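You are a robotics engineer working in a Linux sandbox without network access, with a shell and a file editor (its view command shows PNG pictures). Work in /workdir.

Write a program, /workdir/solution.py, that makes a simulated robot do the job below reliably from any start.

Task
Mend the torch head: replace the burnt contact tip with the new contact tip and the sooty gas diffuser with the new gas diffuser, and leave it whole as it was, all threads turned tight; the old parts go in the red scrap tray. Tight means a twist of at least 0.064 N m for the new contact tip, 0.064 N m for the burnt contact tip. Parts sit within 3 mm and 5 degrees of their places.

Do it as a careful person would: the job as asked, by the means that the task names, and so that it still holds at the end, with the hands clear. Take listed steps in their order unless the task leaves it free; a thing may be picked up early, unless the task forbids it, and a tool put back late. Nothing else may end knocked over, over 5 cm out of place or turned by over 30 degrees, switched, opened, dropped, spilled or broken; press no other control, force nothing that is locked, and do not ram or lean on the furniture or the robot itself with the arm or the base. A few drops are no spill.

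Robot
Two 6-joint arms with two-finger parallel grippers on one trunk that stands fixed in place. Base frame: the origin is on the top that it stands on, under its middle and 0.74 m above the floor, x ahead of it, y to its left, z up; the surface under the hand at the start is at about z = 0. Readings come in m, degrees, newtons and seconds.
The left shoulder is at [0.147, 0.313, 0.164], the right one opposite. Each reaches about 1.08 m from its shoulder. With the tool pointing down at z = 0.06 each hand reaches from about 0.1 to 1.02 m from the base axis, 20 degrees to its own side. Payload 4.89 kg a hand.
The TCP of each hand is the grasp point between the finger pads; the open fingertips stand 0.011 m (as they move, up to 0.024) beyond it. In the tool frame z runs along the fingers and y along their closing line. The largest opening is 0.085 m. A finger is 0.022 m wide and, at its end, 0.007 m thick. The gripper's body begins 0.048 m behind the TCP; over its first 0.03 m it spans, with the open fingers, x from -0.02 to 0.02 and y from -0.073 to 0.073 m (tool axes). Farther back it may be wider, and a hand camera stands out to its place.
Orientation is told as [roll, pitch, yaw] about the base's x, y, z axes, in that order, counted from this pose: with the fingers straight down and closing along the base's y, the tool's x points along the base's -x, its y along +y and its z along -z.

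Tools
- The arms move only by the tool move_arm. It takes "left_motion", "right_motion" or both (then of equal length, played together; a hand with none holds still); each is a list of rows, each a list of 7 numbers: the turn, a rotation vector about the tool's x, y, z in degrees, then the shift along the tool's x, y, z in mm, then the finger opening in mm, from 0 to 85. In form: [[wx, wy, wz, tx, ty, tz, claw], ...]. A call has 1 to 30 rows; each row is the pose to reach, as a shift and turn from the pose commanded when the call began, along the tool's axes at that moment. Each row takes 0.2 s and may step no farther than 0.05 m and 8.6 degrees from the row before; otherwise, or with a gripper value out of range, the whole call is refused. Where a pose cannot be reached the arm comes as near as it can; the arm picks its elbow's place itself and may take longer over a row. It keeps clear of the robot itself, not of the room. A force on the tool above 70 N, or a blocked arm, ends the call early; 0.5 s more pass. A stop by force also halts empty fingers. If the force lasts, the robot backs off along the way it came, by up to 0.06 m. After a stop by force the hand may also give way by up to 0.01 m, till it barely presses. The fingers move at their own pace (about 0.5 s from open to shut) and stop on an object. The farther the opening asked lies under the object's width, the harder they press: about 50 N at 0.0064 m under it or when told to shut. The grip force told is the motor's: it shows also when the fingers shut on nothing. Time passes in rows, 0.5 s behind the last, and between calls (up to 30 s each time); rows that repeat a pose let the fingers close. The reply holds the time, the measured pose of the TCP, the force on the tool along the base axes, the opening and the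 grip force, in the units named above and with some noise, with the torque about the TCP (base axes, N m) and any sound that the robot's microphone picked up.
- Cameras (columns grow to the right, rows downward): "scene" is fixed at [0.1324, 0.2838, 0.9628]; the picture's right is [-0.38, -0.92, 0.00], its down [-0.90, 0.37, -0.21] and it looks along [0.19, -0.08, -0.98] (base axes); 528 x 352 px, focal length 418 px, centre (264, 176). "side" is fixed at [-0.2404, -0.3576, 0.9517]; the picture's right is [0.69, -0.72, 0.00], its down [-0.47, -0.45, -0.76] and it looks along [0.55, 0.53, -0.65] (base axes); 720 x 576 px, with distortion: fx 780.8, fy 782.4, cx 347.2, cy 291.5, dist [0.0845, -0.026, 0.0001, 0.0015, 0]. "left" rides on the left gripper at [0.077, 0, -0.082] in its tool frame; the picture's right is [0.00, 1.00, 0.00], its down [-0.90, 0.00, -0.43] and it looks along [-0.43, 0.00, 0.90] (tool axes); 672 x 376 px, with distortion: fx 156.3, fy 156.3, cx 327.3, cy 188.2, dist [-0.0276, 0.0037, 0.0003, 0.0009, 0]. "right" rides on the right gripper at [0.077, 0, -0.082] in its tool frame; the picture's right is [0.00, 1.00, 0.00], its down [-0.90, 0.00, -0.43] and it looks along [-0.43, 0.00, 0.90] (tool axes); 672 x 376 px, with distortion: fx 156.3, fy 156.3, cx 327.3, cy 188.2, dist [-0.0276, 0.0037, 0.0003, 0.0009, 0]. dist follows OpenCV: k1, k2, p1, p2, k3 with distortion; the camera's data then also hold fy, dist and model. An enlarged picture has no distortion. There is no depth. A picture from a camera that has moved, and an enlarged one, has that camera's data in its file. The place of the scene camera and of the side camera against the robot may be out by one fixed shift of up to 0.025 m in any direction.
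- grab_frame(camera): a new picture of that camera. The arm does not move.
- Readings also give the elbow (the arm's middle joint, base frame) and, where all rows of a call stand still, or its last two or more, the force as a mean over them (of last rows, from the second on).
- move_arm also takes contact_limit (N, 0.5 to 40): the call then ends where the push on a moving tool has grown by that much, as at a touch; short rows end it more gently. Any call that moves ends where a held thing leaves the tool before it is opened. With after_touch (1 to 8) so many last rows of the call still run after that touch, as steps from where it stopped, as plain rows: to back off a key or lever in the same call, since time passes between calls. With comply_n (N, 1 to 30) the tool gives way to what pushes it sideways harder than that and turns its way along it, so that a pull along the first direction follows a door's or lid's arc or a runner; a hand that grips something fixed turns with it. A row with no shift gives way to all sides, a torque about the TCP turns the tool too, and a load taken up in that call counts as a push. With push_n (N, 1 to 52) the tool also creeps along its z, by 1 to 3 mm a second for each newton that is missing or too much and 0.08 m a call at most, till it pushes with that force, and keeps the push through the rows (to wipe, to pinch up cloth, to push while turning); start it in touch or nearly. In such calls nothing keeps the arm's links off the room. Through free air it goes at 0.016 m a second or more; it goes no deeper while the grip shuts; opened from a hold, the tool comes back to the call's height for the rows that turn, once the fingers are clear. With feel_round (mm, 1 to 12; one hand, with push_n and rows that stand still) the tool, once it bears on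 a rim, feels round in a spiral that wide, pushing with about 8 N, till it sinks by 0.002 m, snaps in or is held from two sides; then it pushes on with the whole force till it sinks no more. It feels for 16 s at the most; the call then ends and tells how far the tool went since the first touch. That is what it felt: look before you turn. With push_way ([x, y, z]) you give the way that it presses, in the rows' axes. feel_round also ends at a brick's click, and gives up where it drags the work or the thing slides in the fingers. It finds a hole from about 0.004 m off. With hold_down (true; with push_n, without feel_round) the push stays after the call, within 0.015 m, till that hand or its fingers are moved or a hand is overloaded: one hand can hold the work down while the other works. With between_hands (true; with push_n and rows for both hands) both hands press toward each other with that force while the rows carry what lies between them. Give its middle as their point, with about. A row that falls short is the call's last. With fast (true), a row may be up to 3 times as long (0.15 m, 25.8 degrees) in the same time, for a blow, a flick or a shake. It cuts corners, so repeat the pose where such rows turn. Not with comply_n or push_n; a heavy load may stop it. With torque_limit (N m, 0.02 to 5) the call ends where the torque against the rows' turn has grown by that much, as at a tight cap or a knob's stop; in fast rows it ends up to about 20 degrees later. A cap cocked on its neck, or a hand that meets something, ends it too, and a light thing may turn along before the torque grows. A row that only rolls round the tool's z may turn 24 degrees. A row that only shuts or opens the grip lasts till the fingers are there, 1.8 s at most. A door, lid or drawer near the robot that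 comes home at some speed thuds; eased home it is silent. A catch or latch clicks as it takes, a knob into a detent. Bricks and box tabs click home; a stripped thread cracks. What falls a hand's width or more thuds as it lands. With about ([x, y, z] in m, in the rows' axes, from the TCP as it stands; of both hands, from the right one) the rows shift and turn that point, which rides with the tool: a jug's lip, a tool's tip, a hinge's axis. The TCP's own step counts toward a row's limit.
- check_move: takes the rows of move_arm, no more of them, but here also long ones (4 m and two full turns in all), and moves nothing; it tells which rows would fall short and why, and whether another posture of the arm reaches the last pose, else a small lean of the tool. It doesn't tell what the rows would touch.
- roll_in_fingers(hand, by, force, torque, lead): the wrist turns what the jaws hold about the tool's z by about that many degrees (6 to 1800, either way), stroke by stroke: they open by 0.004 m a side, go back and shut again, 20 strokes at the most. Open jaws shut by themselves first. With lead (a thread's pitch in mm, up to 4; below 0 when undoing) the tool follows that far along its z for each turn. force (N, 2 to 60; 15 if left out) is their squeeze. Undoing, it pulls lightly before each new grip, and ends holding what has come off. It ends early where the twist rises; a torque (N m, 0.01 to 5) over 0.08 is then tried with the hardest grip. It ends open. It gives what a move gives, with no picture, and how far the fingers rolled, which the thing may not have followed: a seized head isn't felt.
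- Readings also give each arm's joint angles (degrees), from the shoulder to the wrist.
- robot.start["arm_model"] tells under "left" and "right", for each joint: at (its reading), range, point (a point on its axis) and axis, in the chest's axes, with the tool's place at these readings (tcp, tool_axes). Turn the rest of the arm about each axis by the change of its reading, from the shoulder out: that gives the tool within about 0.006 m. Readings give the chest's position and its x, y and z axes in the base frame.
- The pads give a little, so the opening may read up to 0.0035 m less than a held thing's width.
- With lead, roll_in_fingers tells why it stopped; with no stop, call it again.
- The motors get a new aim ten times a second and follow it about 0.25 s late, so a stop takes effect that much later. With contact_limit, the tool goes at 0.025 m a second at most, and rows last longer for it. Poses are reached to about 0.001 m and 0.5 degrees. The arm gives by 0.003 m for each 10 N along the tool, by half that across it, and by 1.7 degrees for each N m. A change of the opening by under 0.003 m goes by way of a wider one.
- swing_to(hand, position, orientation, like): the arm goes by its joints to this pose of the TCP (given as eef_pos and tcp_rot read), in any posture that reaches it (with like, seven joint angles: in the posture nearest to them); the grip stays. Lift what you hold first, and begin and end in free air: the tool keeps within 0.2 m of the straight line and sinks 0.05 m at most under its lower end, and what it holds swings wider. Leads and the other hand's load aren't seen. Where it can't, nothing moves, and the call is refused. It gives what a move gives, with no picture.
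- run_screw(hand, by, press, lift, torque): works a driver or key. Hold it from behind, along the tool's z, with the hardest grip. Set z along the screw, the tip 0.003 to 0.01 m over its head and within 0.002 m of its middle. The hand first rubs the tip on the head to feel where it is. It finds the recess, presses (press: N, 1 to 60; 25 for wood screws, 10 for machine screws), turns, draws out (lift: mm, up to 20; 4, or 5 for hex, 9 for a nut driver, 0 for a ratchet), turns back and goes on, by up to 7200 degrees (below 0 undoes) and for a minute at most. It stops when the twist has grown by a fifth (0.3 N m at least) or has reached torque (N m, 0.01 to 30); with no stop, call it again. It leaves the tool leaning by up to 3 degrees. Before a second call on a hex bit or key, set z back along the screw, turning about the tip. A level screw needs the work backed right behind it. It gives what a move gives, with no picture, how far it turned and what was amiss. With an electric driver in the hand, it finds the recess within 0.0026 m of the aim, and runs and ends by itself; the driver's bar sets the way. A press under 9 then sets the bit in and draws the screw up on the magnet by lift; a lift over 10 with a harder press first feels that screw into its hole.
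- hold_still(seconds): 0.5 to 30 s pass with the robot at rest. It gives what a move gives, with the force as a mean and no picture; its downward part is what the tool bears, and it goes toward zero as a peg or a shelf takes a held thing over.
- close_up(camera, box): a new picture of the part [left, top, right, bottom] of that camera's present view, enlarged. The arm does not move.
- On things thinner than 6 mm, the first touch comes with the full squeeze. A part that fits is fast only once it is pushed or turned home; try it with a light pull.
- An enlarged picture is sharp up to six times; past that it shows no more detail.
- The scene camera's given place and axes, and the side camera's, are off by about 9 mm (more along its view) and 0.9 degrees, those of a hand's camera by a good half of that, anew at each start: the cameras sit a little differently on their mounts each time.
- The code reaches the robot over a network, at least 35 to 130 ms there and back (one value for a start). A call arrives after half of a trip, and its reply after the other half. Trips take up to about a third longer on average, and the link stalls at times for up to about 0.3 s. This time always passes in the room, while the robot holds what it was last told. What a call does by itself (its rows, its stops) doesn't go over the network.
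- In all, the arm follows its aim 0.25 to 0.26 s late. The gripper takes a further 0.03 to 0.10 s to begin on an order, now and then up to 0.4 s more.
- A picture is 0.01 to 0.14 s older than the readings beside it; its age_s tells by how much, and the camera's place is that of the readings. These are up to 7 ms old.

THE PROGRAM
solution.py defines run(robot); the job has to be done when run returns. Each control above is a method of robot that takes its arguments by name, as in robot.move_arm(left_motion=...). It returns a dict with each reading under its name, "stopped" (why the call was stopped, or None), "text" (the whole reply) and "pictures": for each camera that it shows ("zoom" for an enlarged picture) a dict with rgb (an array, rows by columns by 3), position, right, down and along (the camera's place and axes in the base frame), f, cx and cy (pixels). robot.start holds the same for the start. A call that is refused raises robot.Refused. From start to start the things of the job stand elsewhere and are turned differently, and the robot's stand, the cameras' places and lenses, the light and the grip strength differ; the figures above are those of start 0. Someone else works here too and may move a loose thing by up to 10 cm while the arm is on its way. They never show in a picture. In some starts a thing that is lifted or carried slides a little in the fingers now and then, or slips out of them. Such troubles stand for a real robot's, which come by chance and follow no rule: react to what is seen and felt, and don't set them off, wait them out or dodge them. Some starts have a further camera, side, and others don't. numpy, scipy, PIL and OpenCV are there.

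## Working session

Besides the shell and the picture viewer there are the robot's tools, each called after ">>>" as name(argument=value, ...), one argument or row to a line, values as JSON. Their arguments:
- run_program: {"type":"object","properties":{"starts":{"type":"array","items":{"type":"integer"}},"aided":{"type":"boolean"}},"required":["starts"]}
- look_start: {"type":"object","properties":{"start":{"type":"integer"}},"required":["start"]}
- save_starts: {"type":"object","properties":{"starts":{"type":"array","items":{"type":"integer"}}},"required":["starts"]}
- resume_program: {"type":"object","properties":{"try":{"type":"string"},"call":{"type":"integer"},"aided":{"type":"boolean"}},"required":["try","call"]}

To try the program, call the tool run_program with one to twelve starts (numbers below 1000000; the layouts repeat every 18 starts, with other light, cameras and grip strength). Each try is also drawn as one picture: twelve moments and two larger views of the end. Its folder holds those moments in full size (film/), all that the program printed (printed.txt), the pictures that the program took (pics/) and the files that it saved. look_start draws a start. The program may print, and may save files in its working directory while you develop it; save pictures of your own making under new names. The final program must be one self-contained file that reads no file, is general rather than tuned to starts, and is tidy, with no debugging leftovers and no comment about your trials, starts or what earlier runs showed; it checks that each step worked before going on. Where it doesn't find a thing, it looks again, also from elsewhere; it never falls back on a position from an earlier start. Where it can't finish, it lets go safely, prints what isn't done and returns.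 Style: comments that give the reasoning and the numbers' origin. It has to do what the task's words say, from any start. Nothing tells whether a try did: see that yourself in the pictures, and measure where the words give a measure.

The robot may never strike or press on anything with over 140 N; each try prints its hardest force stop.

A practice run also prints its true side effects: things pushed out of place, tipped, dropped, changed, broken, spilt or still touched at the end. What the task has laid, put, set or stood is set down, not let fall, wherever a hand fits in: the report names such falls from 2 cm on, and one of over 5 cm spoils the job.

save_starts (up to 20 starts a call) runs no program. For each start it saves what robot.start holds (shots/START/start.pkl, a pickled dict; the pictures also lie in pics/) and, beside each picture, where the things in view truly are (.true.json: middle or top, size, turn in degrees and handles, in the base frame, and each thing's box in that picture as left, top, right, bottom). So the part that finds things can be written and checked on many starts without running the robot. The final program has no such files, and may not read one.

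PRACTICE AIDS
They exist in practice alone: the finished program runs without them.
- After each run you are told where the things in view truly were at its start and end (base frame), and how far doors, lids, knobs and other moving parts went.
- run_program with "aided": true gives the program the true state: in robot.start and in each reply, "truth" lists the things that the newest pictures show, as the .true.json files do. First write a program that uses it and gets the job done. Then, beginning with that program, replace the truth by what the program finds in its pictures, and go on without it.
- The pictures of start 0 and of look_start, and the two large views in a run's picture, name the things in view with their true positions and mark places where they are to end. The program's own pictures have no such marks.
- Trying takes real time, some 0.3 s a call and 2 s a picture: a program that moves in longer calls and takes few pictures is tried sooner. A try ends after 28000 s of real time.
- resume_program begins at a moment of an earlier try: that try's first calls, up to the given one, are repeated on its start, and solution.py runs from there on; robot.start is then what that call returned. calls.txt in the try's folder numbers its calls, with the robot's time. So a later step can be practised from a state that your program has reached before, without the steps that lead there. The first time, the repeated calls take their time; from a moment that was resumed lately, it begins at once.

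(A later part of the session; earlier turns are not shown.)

```bash
cd /workdir; wc -l dev/src/*; cat dev/build.py
```

```text
  226 dev/src/a_head.py
  357 dev/src/b_vision.py
  252 dev/src/c_bench.py
  160 dev/src/d_arm.py
  448 dev/src/e_job.py
 1443 total
import sys,glob
src=''.join(open(f).read() for f in sorted(glob.glob('/workdir/dev/src/*.py')))
open('/workdir/dev/sol.py','w').write(src)
if len(sys.argv)>1:
    out=src
    if sys.argv[1]!='clean':
        for f in sys.argv[1:]: out+='\n\n'+open('/workdir/dev/'+f).read()
    open('/workdir/solution.py','w').write(out)
print(len(src.split('\n')),'lines')
```

```bash
cd /workdir; cat dev/src/a_head.py dev/src/b_vision.py
```

```text
"""Mend the torch head: change the contact tip and the gas diffuser.

The leaflet gives the order. Nozzle off (it pulls off), diffuser off, burnt tip
unscrewed; then the new tip screwed in, the new diffuser slid over it and the
nozzle clicked on. The right hand does all of it and sees with its own camera,
whose mount it first measures on the torch.

Units: mm, degrees, N and N m; base frame, with the table top at z = 0.
A hand pose is (x, y, z, yaw, tilt). The hand's own frame sits at the TCP and
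lines up with the base frame at zero angles: the fingers point along -z and
close along y, and the camera is on the -x side, which a positive tilt raises.
"""
import heapq
from collections import namedtuple
from functools import lru_cache
from itertools import islice, product

import cv2
import numpy as np
from scipy.optimize import least_squares
from scipy.spatial.transform import Rotation

UP = np.array([0.0, 0.0, 1.0])

# The torch and its mount, as measured in enlarged pictures.
PLATE_TOP = 8.0
LABEL_SIZE = (30.4, 76.4)   # the white label on the plate
LABEL_TO_AXIS = 28.0        # from the label's middle to the torch's axis
HOLDER_TOP = 145.0          # the mouth of the threaded tip holder
THREAD_START = 143.0        # a tip drops this far into the mouth before it bites
PITCH = 1.5

# The task asks for 0.064 N m. About twice that is well clear of the torque
# reading's noise (0.02 N m) and is still only finger tight.
TIGHT = 0.125

# The gripper. Its linkage pushes the fingertips out as they shut, to 24 mm
# beyond the TCP at the most; the pads are 22 mm wide.
FINGERTIP, PAD_HALF_WIDTH = 23.5, 11.0
MAX_OPENING = 85.0
SQUEEZE = 10.0              # aiming this far under a part's width gives the full grip
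PLAY = 14.0                 # open fingers stand this much wider than the part
TILT_RANGE = (-38.0, 62.0)  # beyond these the camera or the palm nears the table

# Colours as tones (log R/G, log G/B, log G) against the label's white, which
# takes out the light's strength and cast. Each comes with its spread.
Colour = namedtuple('Colour', 'tone spread')
TABLE = Colour((0.12, 0.24, -0.43), (0.035, 0.06, 0.22))
TRAY_RED = Colour((0.65, 0.02, -1.05), (0.14, 0.10, 0.50))
WOOD = Colour((0.195, 0.24, -0.62), (0.025, 0.05, 0.20))
PAPER = Colour((0.0, 0.0, 0.0), (0.05, 0.07, 0.25))
COPPER = Colour((0.41, 0.33, -0.60), (0.08, 0.07, 0.45))
STEEL = Colour((0.03, 0.03, -0.25), (0.045, 0.06, 0.30))
CERAMIC = Colour((0.01, 0.01, -0.03), (0.05, 0.06, 0.28))
SOOT = Colour((0.14, 0.10, -0.90), (0.045, 0.05, 0.22))
BURNT = Colour((0.12, 0.0, -1.33), (0.06, 0.06, 0.22))

# Where a part is: the middle of its foot and its axis, from foot to top.
Pose = namedtuple('Pose', 'foot axis')
# A solid to keep clear of: a box (its axes in columns) padded by a radius.
Box = namedtuple('Box', 'centre axes half pad')


class Setback(Exception):
    """A step did not work; it can be tried again after a new look."""


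def unit(v):
    return v / np.maximum(np.linalg.norm(v, axis=-1, keepdims=True), 1e-9)


def heading(yaw):
    return np.array([np.cos(np.radians(yaw)), np.sin(np.radians(yaw)), 0.0])


def yaw_of(direction):
    return np.degrees(np.arctan2(direction[1], direction[0]))


def turned(yaw):
    return np.column_stack([heading(yaw), heading(yaw + 90), UP])


def hand_axes(yaw, tilt, roll=0.0):
    return Rotation.from_euler('xyz', [roll, tilt, yaw], degrees=True).as_matrix()


def wrapped(angle):
    return (angle + 180) % 360 - 180


def frame_along(axis):
    """Some axes, in columns, whose z is the given one."""
    side = unit(np.cross(axis, UP if abs(axis[2]) < 0.9 else heading(90)))
    return np.column_stack([side, np.cross(axis, side), axis])


def lattice(xs, ys, zs=(0.0,)):
    return np.stack(np.meshgrid(xs, ys, zs, indexing='ij'), -1).reshape(-1, 3).astype(float)


def spread(reach, step):
    """Values from -reach to reach that include zero."""
    return step * np.arange(-int(reach / step), int(reach / step) + 1)


def circle(radius, z, count):
    """Points on a level circle round the z axis, and its tangents there."""
    out = np.array([heading(360 * (k + 0.5) / count) for k in range(count)])
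    return radius * out + z * UP, np.cross(UP, out)


def level_box(centre, half, yaw=0.0, pad=0.0):
    return Box(np.array(centre, float), turned(yaw), np.array(half, float), pad)


def corners(box):
    return box.centre + (lattice((-1, 1), (-1, 1), (-1, 1)) * (box.half + box.pad)) @ box.axes.T


def distance(box, points):
    """From the box's surface to each point; below zero inside."""
    out = abs((points - box.centre) @ box.axes) - box.half
    return np.linalg.norm(np.maximum(out, 0), axis=-1) + np.minimum(out.max(-1), 0) - box.pad


def covers(box, points, margin=0.0):
    """Whether points lie over a level box, seen from above."""
    return (abs((points - box.centre) @ box.axes)[..., :2] < box.half[:2] + margin).all(-1)


class Shape:
    """A turned part, given by (height, radius) pairs from its foot up."""

    def __init__(self, outside, bore, rims, radius, waist, grip, seat):
        self.outside, self.bore = np.array(outside, float), np.array(bore, float)
        self.rims = rims        # the circles that show as edges
        self.radius = radius    # half the width that the fingers feel
        self.waist = waist      # the middle of the stretch that has the full width
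        self.grip = grip        # the TCP's height over the foot in a straight grip
        self.seat = seat        # the foot's height on the torch when home
        self.length = self.outside[-1, 0]
        self.gap = self.radius / 5  # spacing of model points and of search steps

    def centre(self, pose):
        return pose.foot + pose.axis * self.length / 2

    def box(self, pose):
        return Box(self.centre(pose), frame_along(pose.axis),
                   np.array([0, 0, self.length / 2]), self.radius)

    def posed(self, values):
        """The pose given by the x, y, z of its centre and its axis' yaw and lean."""
        axis = hand_axes(*values[3:]) @ UP
        return Pose(values[:3] - axis * self.length / 2, axis)

    def half_height(self, axis):
        """The height of its centre over the floor as it stands or lies."""
        return self.length / 2 if abs(axis[2]) > 0.5 else self.radius

    def surface(self, pose):
        rings = [circle(np.interp(z, *self.outside.T), z, 8)[0] for z in np.linspace(0, self.length, 6)]
        return pose.foot + np.vstack(rings) @ frame_along(pose.axis).T

    def hidden(self, points, eye):
        """Which of its own points the part hides from an eye in its own frame."""
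        steps = np.linspace(0.3, np.sqrt(self.length + self.radius), 40) ** 2
        rays = points[:, None] + steps[:, None] * unit(eye - points)[:, None]
        z, r, skin = rays[..., 2], np.hypot(rays[..., 0], rays[..., 1]), 0.12
        return ((z > skin) & (z < self.length - skin) & (r < np.interp(z, *self.outside.T) - skin)
                & (r > np.interp(z, *self.bore.T) + skin)).any(1)

    def outline(self, pose, eye):
        """The edges that an eye sees: points and tangents in the part's own frame."""
        eye = (eye - pose.foot) @ frame_along(pose.axis)
        edges = [circle(r, z, int(2 * np.pi * r / self.gap)) for z, r in self.rims]
        for (z0, r0), (z1, r1) in zip(self.outside[:-1], self.outside[1:]):
            count = int((z1 - z0) / self.gap)
            if count == 0:
                continue
            # A cone shows two straight edges, where the line of sight grazes it.
            cosine = (r0 + (r1 - r0) / (z1 - z0) * (eye[2] - z0)) / (np.hypot(*eye[:2]) + 1e-6)
            for sign in (1, -1) if abs(cosine) < 1 else ():
                out = heading(yaw_of(eye) + sign * np.degrees(np.arccos(cosine)))
                low, high = r0 * out + z0 * UP, r1 * out + z1 * UP
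                share = (np.arange(count)[:, None] + 0.5) / count
                edges.append((low + share * (high - low), np.tile(unit(high - low), (count, 1))))
        points, tangents = (np.vstack(column) for column in zip(*edges))
        seen = ~self.hidden(points, eye)
        return points[seen], tangents[seen]

    def face(self, pose, eye):
        """Points, in its own frame, that face the eye. Only these show the part's
        own colour: at a glancing angle the metal mirrors the table."""
        eye = (eye - pose.foot) @ frame_along(pose.axis)
        patches = []
        for end, sign in ((0, -1), (-1, 1)):
            radius = (self.outside[end, 1] + max(self.bore[end, 1], 0)) / 2
            patches.append((circle(radius, self.outside[end, 0], 16)[0], np.tile(sign * UP, (16, 1))))
        for z in np.linspace(0.1, 0.9, 6) * self.length:
            points, tangents = circle(np.interp(z, *self.outside.T), z, 16)
            patches.append((points, np.cross(tangents, UP)))
        points, normals = (np.vstack(column) for column in zip(*patches))
        facing = (normals * unit(eye - points)).sum(1)
        return points[facing > 0.85 * facing.max()]


# Sizes as measured in enlarged pictures. The grips leave the fingertips 7 mm or
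# more over the foot, clear of the table and of the torch's shoulders.
NOZZLE = Shape(outside=[(0, 14), (20.5, 14), (21.5, 13.3), (57, 13.3), (76, 9.8)],
               bore=[(0, 11.2), (57, 11.2), (76, 7.85)], rims=[(0, 14), (0, 11.2), (76, 9.8), (76, 7.85)],
               radius=13.5, waist=30, grip=45, seat=105)
DIFFUSER = Shape(outside=[(0, 10), (28, 10)], bore=[(0, 7), (28, 7)],
                 rims=[(0, 10), (0, 7), (28, 10), (28, 7)], radius=10, waist=14, grip=30, seat=127)
TIP = Shape(outside=[(0, 3), (1.7, 4.1), (8, 4.1), (8.01, 5.85), (30, 5.85), (40, 3.4)],
            bore=[(0, -1), (40, -1)], rims=[(0, 3), (8, 5.85), (40, 3.4)],
            radius=6, waist=19, grip=36, seat=137)


class Part:
    def __init__(self, name, shape, colour, scrap=False):
        self.name, self.shape, self.colour, self.scrap = name, shape, colour, scrap
        self.pose = None    # where it was last seen or put; None if lost or in the hand
        self.missed = []    # the (yaw, tilt) of grips on it that came to nothing


# ---------------------------------------------------------------- seeing

# A pose fitted to a picture, the share of the outline's points that met an
# edge there, and the likeness of the colour.
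Match = namedtuple('Match', 'pose met likeness')


def sample(image, pixels):
    """The image's values at any array of pixel positions."""
    flat = pixels.reshape(-1, 2).astype(np.float32)
    count = len(flat)
    rows = np.vstack([flat, np.zeros((-count % 1024, 2), np.float32)]).reshape(-1, 1024, 2)
    values = cv2.remap(image, rows, None, cv2.INTER_LINEAR, borderMode=cv2.BORDER_REPLICATE)
    return values.reshape(-1, *image.shape[2:])[:count].reshape(pixels.shape[:-1] + image.shape[2:])


class View:
    """An enlarged, and so undistorted, picture of the hand camera.

    Its place is worked out from the TCP reading and the camera's mount. What is
    seen and where the hand goes then share one frame, whatever its own error.
    """

    def __init__(self, picture, tcp, axes, mount, white=None):
        self.rgb = np.ascontiguousarray(picture['rgb'], np.float32)
        self.smooth = cv2.GaussianBlur(self.rgb, (0, 0), 0.8)
        self.focal, self.middle = picture['f'], np.array([picture['cx'], picture['cy']])
        self.tcp, self.hand, self.white = tcp, axes, white
        self.set_mount(mount)

    def set_mount(self, mount):
        place, axes = mount
        self.eye, self.axes = self.tcp + self.hand @ place, axes @ self.hand.T

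    def project(self, points):
        seen = (points - self.eye) @ self.axes.T
        return self.middle + self.focal * seen[..., :2] / np.maximum(seen[..., 2:], 1.0)

    def on_level(self, pixels, z):
        """Where the rays through these pixels meet the height z."""
        flat = (np.asarray(pixels, float) - self.middle) / self.focal
        rays = np.concatenate([flat, np.ones_like(flat[..., :1])], -1) @ self.axes
        return self.eye + rays * (z - self.eye[2]) / np.minimum(rays[..., 2:], -0.01)

    def aim(self):
        """The point of the table in the middle of the picture."""
        return self.on_level(np.array(self.rgb.shape[1::-1]) / 2, 0)

    def shows(self, pixels, margin=2):
        size = np.array(self.rgb.shape[1::-1])
        return ((pixels > margin) & (pixels < size - 1 - margin)).all(-1)

    def scale(self, point):
        """Pixels a millimetre at that point."""
        return self.focal / ((point - self.eye) @ self.axes[2])

    def likeness(self, colour):
        """For each pixel, 1 where it has that colour and 0 where it is far from it."""
        light = np.log((self.smooth + 4) / (self.white + 4))    # 4 calms the grain in the dark
        red, green, blue = light.transpose(2, 0, 1)
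        off = (np.dstack([red - green, green - blue, green]) - colour.tone) / colour.spread
        return np.exp(-0.5 * (off ** 2).sum(2)).astype(np.float32)

    def edge_field(self, blur):
        """For each pixel the direction of its edge as (cos, sin) of twice the angle,
        so that dark-to-light and light-to-dark count alike. Its length levels off
        at 1, so that one strong edge cannot outvote many faint ones."""
        image = cv2.GaussianBlur(self.rgb, (0, 0), blur)
        dx, dy = cv2.Sobel(image, -1, 1, 0) * blur / 8, cv2.Sobel(image, -1, 0, 1) * blur / 8
        xx, yy, xy = (dx * dx).sum(2), (dy * dy).sum(2), (dx * dy).sum(2)
        field = np.dstack([xx - yy, 2 * xy]) / (xx + yy + 4.0 ** 2)[..., None]
        field[[0, -1]] = field[:, [0, -1]] = 0
        return field

    def across(self, points, tangents):
        """The pixels of edge points and the edges' normals in the picture."""
        pixels = self.project(points)
        along = unit(self.project(points + 0.1 * tangents) - pixels)
        return pixels, along[:, ::-1] * [-1, 1]

    def agreement(self, field, points, tangents, shifts):
        """How well the picture's edges run along a model's, for each shift of it (1 at best)."""
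        nx, ny = self.across(points, tangents)[1].T
        wanted = np.column_stack([nx * nx - ny * ny, 2 * nx * ny])
        return (sample(field, self.project(points + shifts[:, None])) * wanted).sum(-1).mean(-1)

    def nearest_edges(self, pixels, normals, reach):
        """How far along each normal the picture has an edge, and how sure that is."""
        steps = spread(reach + 1, 0.5)
        lines = pixels[:, None] + steps[:, None] * normals[:, None]
        beside = (normals[:, ::-1] * [1.5, -1.5])[:, None]
        colours = sum(sample(self.smooth, lines + k * beside) for k in (-1, 0, 1)) / 3
        slope, steps = np.linalg.norm(colours[:, 2:] - colours[:, :-2], axis=-1), steps[2:-2]
        before, at, after = slope[:, :-2], slope[:, 1:-1], slope[:, 2:]
        peaks = (at >= before) & (at > after)
        best = (peaks * np.sqrt(at) * np.exp(-(steps / reach) ** 2)).argmax(1)
        before, at, after = (v[np.arange(len(best)), best] for v in (before, at, after))
        between = np.clip((before - after) / np.minimum(before - 2 * at + after, -1e-6), -1, 1) / 4
        return steps[best] + between, at ** 2 / (at ** 2 + 5.0 ** 2) * peaks.any(1) * self.shows(pixels)

    def fit(self, model, start, leeway, reaches=(5, 3, 2, 2)):
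        """Moves a model's edges onto the picture's, to a fraction of a pixel.

        model(values) gives points and tangents; leeway says how far each value
        may be off. Returns the values and the share of points that met an edge.
        """
        values, stiffness = np.array(start, float), np.diag(1 / np.square(leeway, dtype=float))
        for reach in reaches:
            pixels, normals = self.across(*model(values))
            offsets, sure = self.nearest_edges(pixels, normals, reach)
            rates = np.column_stack([
                ((self.project(model(values + 0.01 * nudge)[0]) - pixels) * normals).sum(1) / 0.01
                for nudge in np.eye(len(values))])
            step = np.zeros(len(values))
            for width in reach * np.array([1, 0.5, 0.25, 0.25, 0.25]):  # strays count less and less
                weights = sure / (1 + ((rates @ step - offsets) / width) ** 2)
                step = np.linalg.solve(rates.T @ (rates * weights[:, None]) + stiffness,
                                       rates.T @ (weights * offsets) + stiffness @ (start - values))
            values += step
        return values, (sure * (abs(rates @ step - offsets) < 1.2)).mean()

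    def from_above(self, image, z, centre, half):
        """An image of this view laid out on the level z, a pixel a millimetre,
        and the points that its pixels stand for."""
        xs, ys = centre[0] + spread(half[0], 1), centre[1] + spread(half[1], 1)
        points = lattice(xs, ys, [z]).reshape(len(xs), len(ys), 3)
        pixels = self.project(points)
        return sample(image, pixels) * self.shows(pixels), points


def patches(mask):
    """The outlines of a mask's patches, the largest first."""
    found = cv2.findContours(mask.astype(np.uint8), cv2.RETR_LIST, cv2.CHAIN_APPROX_NONE)[0]
    return sorted(found, key=cv2.contourArea, reverse=True)


def rectangle_round(outline, points):
    """(x, y, yaw, short side, long side) round a patch in a view from above.
    The yaw runs along the short side, away from the robot."""
    (column, row), (first, second), angle = cv2.minAreaRect(outline)
    yaw = 90 - angle if first < second else -angle
    return np.array([*(points[0, 0, :2] + [row, column]), (yaw + 90) % 180 - 90,
                     min(first, second) + 1, max(first, second) + 1])


def find_labels(view, centre, half):
    """Bright rectangles of the label's size. The white is not known yet, so they
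    are cut out at several levels round the table's brightness."""
    grey, points = view.from_above(view.rgb.mean(2), PLATE_TOP, centre, half)
    labels = []
    for level in np.array([1.1, 0.95, 0.8]) * np.median(view.rgb.mean(2)):
        for outline in patches(grey > level):
            label = rectangle_round(outline, points)
            filled = cv2.contourArea(outline) > 0.75 * label[3] * label[4]
            if filled and (abs(label[3:] / LABEL_SIZE - 1) < [0.2, 0.12]).all():
                labels.append(label)
    return sorted(labels, key=lambda label: np.hypot(*(label[:2] - centre[:2])))


def label_corners(label):
    signs = np.array([[1, 1, 0], [-1, 1, 0], [-1, -1, 0], [1, -1, 0]])
    return [*label[:2], PLATE_TOP] + (signs * [*label[3:] / 2, 0]) @ turned(label[2]).T


def label_edges(label):
    ends = label_corners(label)
    sides = np.roll(ends, -1, 0) - ends
    points = ends + np.linspace(0.08, 0.92, 25)[:, None, None] * sides
    return points.reshape(-1, 3), np.tile(unit(sides), (25, 1))


def white_of(view, label):
    """The label's white; its print covers less than a quarter of it."""
    inside = [*label[:2], PLATE_TOP] + lattice(spread(12, 1), spread(34, 1)) @ turned(label[2]).T
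    return np.percentile(sample(view.smooth, view.project(inside)), 75, axis=0)


def rim_edges(top):
    """The two circles of the nozzle's upper rim round the point top."""
    points, tangents = zip(*(circle(radius, 0, 50) for _, radius in NOZZLE.rims[2:]))
    return top + np.vstack(points), np.vstack(tangents)


def calibrate(views, mount, label):
    """Finds the camera's true mount, the label and the top of the nozzle together.

    The given mount is off by some 5 mm, ten times what the diffuser's fit
    allows. With the hand turned to several yaws over the torch, only the true
    mount makes the label's corners and the nozzle's rim fall on the same points.
    """
    def mounted(error):
        return mount[0] + error[:3], Rotation.from_rotvec(error[3:], degrees=True).as_matrix() @ mount[1]

    def marks(label, top):
        return np.vstack([label_corners(label), top + circle(NOZZLE.outside[-1, 1], 0, 4)[0]])

    def misses(values):
        for view in views:
            view.set_mount(mounted(values[:6]))
        off = np.array([view.project(marks(values[6:11], values[11:])) for view in views]) - seen
        # Marks are good to 0.2 pixels; the mount's leeway is that of the robot's data.
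        return np.r_[off.ravel() / 0.2, values[:3] / 6, values[3:6] / 0.6,
                     (values[9:11] - LABEL_SIZE) / 0.3, (values[13] - height) / 0.3]

    height = NOZZLE.seat + NOZZLE.length
    values = np.r_[np.zeros(6), label, *label[:2], height]
    for shifts in (lattice(spread(9, 0.7), spread(9, 0.7), spread(18, 3)),
                   lattice(spread(2, 0.5), spread(2, 0.5))):    # a second round with the first one's mount
        seen = []
        for view in views:
            view.set_mount(mounted(values[:6]))
            labels = find_labels(view, values[6:8], (70, 70))
            if not labels:
                raise Setback('the label on the plate is not in view')
            found = view.fit(label_edges, labels[0], (20,) * 5)[0]
            top = np.r_[found[:2], height] + LABEL_TO_AXIS * heading(found[2])
            votes = view.agreement(view.edge_field(1.5), *rim_edges(top), shifts)
            top, met = view.fit(rim_edges, top + shifts[votes.argmax()], (20, 20, 10), (3, 2, 2))
            if met < 0.6:
                raise Setback('the rim of the nozzle is not in view')
            seen.append(view.project(marks(found, top)))
        values = least_squares(misses, values).x
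    if np.sqrt(np.mean(misses(values) ** 2)) > 4:
        raise Setback('the views of the torch do not agree')
    return mounted(values[:6]), values[6:11], values[11:]


def find_flat(view, colour, size):
    """A flat box of that colour and size (short side, long side, height), or None.
    It is cut out at several levels of likeness, and must have a sharp rim."""
    short, long, height = size
    like, points = view.from_above(view.likeness(colour), height, view.aim(), (260, 480))
    field = view.edge_field(1.2)
    for level in (0.1, 0.2, 0.35, 0.5):
        mask = cv2.morphologyEx((like > level).astype(np.uint8), cv2.MORPH_OPEN, np.ones((5, 5)))
        for outline in patches(mask)[:8]:
            found = rectangle_round(outline, points)
            excess, axes = found[3:] - (short, long), turned(found[2])[:2, :2]
            if (excess < -6).any() or (excess > 8 + height / 2).any():
                continue
            # The walls that face the camera widen the patch on that side.
            facing = np.clip((view.eye[:2] - found[:2]) @ axes / found[3:], -1, 1)
            centre = found[:2] - axes @ (facing * np.maximum(excess, 0) / 2)
            edges, tangents = label_edges(np.r_[centre, found[2], short, long])
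            shifts = lattice(spread(2, 1), spread(2, 1), [height - PLATE_TOP])
            if view.agreement(field, edges, tangents, shifts).max() > 0.35:
                return level_box([*centre, height / 2], np.divide(size, 2), found[2])
    return None


def find_leaflet(view):
    """The middle of the leaflet's front edge, 420 mm long, and the yaw that leads
    away behind it; None unless all of that edge shows."""
    like, points = view.from_above(view.likeness(PAPER), 0, view.aim(), (320, 480))
    mask = cv2.morphologyEx((like > 0.3).astype(np.uint8), cv2.MORPH_CLOSE, np.ones((3, 3)))
    # The torch's shadow may cut the sheet in two; the label is too small to count.
    sheets = [outline for outline in patches(mask) if cv2.contourArea(outline) > 2800]
    mask = cv2.drawContours(np.zeros_like(mask), sheets, -1, 1, cv2.FILLED)
    for outline in patches(cv2.morphologyEx(mask, cv2.MORPH_CLOSE, np.ones((1, 91)))):
        hull = cv2.convexHull(outline)[:, 0]
        hull = points[hull[:, 1], hull[:, 0]]
        sides = np.roll(hull, -1, 0) - hull
        inward = unit(np.cross(UP, sides))
        inward *= np.sign(((hull.mean(0) - hull) * inward).sum(1))[:, None]
        front = np.argmax(np.linalg.norm(sides, axis=1) * (inward[:, 0] > 0.7))
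        depth, along = ((hull - hull[front]) @ np.column_stack([inward[front], unit(sides[front])])).T
        along = along[depth < 8]
        if 390 < np.ptp(along) < 450:
            return hull[front] + unit(sides[front]) * (along.min() + along.max()) / 2, yaw_of(inward[front])
    return None


def likely_places(view, part, masks):
    """Points on the table, the likeliest first, where a patch has the part's colour
    and about its size. masks are boxes round things that are known to be others."""
    like, radius = view.likeness(part.colour), part.shape.radius
    for box in masks:
        outline = np.clip(view.project(corners(box)), -5000, 5000).astype(np.int32)
        cv2.fillConvexPoly(like, cv2.convexHull(outline), 0)
    table = np.zeros_like(like)
    for outline in patches(view.likeness(TABLE) > 0.4)[:1]:
        cv2.fillConvexPoly(table, cv2.convexHull(outline), 1)
    like, points = view.from_above(like * table, radius, view.aim(), (260, 480))
    votes = cv2.GaussianBlur(like, (0, 0), 0.6 * radius) - cv2.GaussianBlur(like, (0, 0), 2.5 * radius)
    peaks = (votes == cv2.dilate(votes, np.ones((41, 41)))) & (votes > 0.04)
    return points[peaks][np.argsort(-votes[peaks])]


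def best_match(view, part, trials, leeway):
    """Searches the picture for a part by its outline and its colour.

    A trial is (centres, yaw, lean): places to try with one direction of the
    axis. The best few are fitted finely, within the leeway of these five values.
    """
    shape = part.shape
    scale = view.scale(trials[0][0][0])
    field, like = view.edge_field(max(1.0, 0.4 * shape.gap * scale)), view.likeness(part.colour)

    def edges(pose):
        points, tangents = shape.outline(pose, view.eye)
        return pose.foot + points @ frame_along(pose.axis).T, tangents @ frame_along(pose.axis).T

    def colour(pose, shifts):
        face = pose.foot + shape.face(pose, view.eye) @ frame_along(pose.axis).T
        return sample(like, view.project(face + shifts[:, None])).mean(-1)

    def rough(centres, yaw, lean):
        middle = centres.mean(0)
        pose, shifts = shape.posed(np.r_[middle, yaw, lean]), centres - middle
        votes = view.agreement(field, *edges(pose), shifts) + 0.5 * colour(pose, shifts)
        return votes.max(), np.r_[centres[votes.argmax()], yaw, lean]

    def fine(start):
        first = shape.posed(start)
        points, tangents = edges(first)

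        def model(values):
            pose = shape.posed(values)
            swing = Rotation.from_rotvec(np.cross(first.axis, pose.axis)).as_matrix()
            return pose.foot + (points - first.foot) @ swing.T, tangents @ swing.T
        values, met = view.fit(model, start, leeway, (max(3, 0.8 * shape.gap * scale), 3, 2, 2))
        return Match(shape.posed(values), met, colour(shape.posed(values), np.zeros((1, 3)))[0])

    starts = sorted((rough(*trial) for trial in trials), key=lambda trial: -trial[0])[:5]
    return max((fine(start) for _, start in starts), key=lambda match: match.met + 0.5 * match.likeness)


def match_resting(view, part, near, floor_under):
    """The part standing on either end or lying any way round, close to the line of sight to near."""
    shape, trials = part.shape, []
    offsets = spread(12 + shape.length / 4, 0.7 * shape.gap)
    for yaw, lean in [(0, 0), (0, 180)] + [(yaw, 90) for yaw in range(0, 360, 10)]:
        height = shape.half_height(hand_axes(yaw, lean) @ UP)
        centres = view.on_level(view.project(near), floor_under(near) + height) + lattice(offsets, offsets)
        centres[:, 2] = floor_under(centres) + height
        trials.append((centres, yaw, lean))
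    return best_match(view, part, trials, (10, 10, 0.3, 10, 0.5))


def match_on_torch(view, part, torch):
    """The part upright on the torch's axis, home or at any height over that."""
    shape = part.shape
    heights = shape.length / 2 + np.arange(shape.seat - 2, HOLDER_TOP + 12, 0.5)
    return best_match(view, part, [(torch + lattice(spread(1, 0.5), spread(1, 0.5), heights), 0, 0)],
                      (0.2, 0.2, 5, 0.1, 0.5))


def match_in_hand(view, part, expected):
    """The part between the fingers, in a view in the hand's frame. The pads
    centre it, so it can only have slid along them or pivoted between them."""
    shape = part.shape
    lean = np.degrees(np.arctan2(expected.axis[0], expected.axis[2]))
    centres = shape.centre(expected) + lattice(spread(8, 0.7), [0], spread(16, 0.7))
    trials = [(centres, 0, lean + pivot) for pivot in spread(30, 3)]
    return best_match(view, part, trials, (5, 0.3, 5, 0.1, 5))
```

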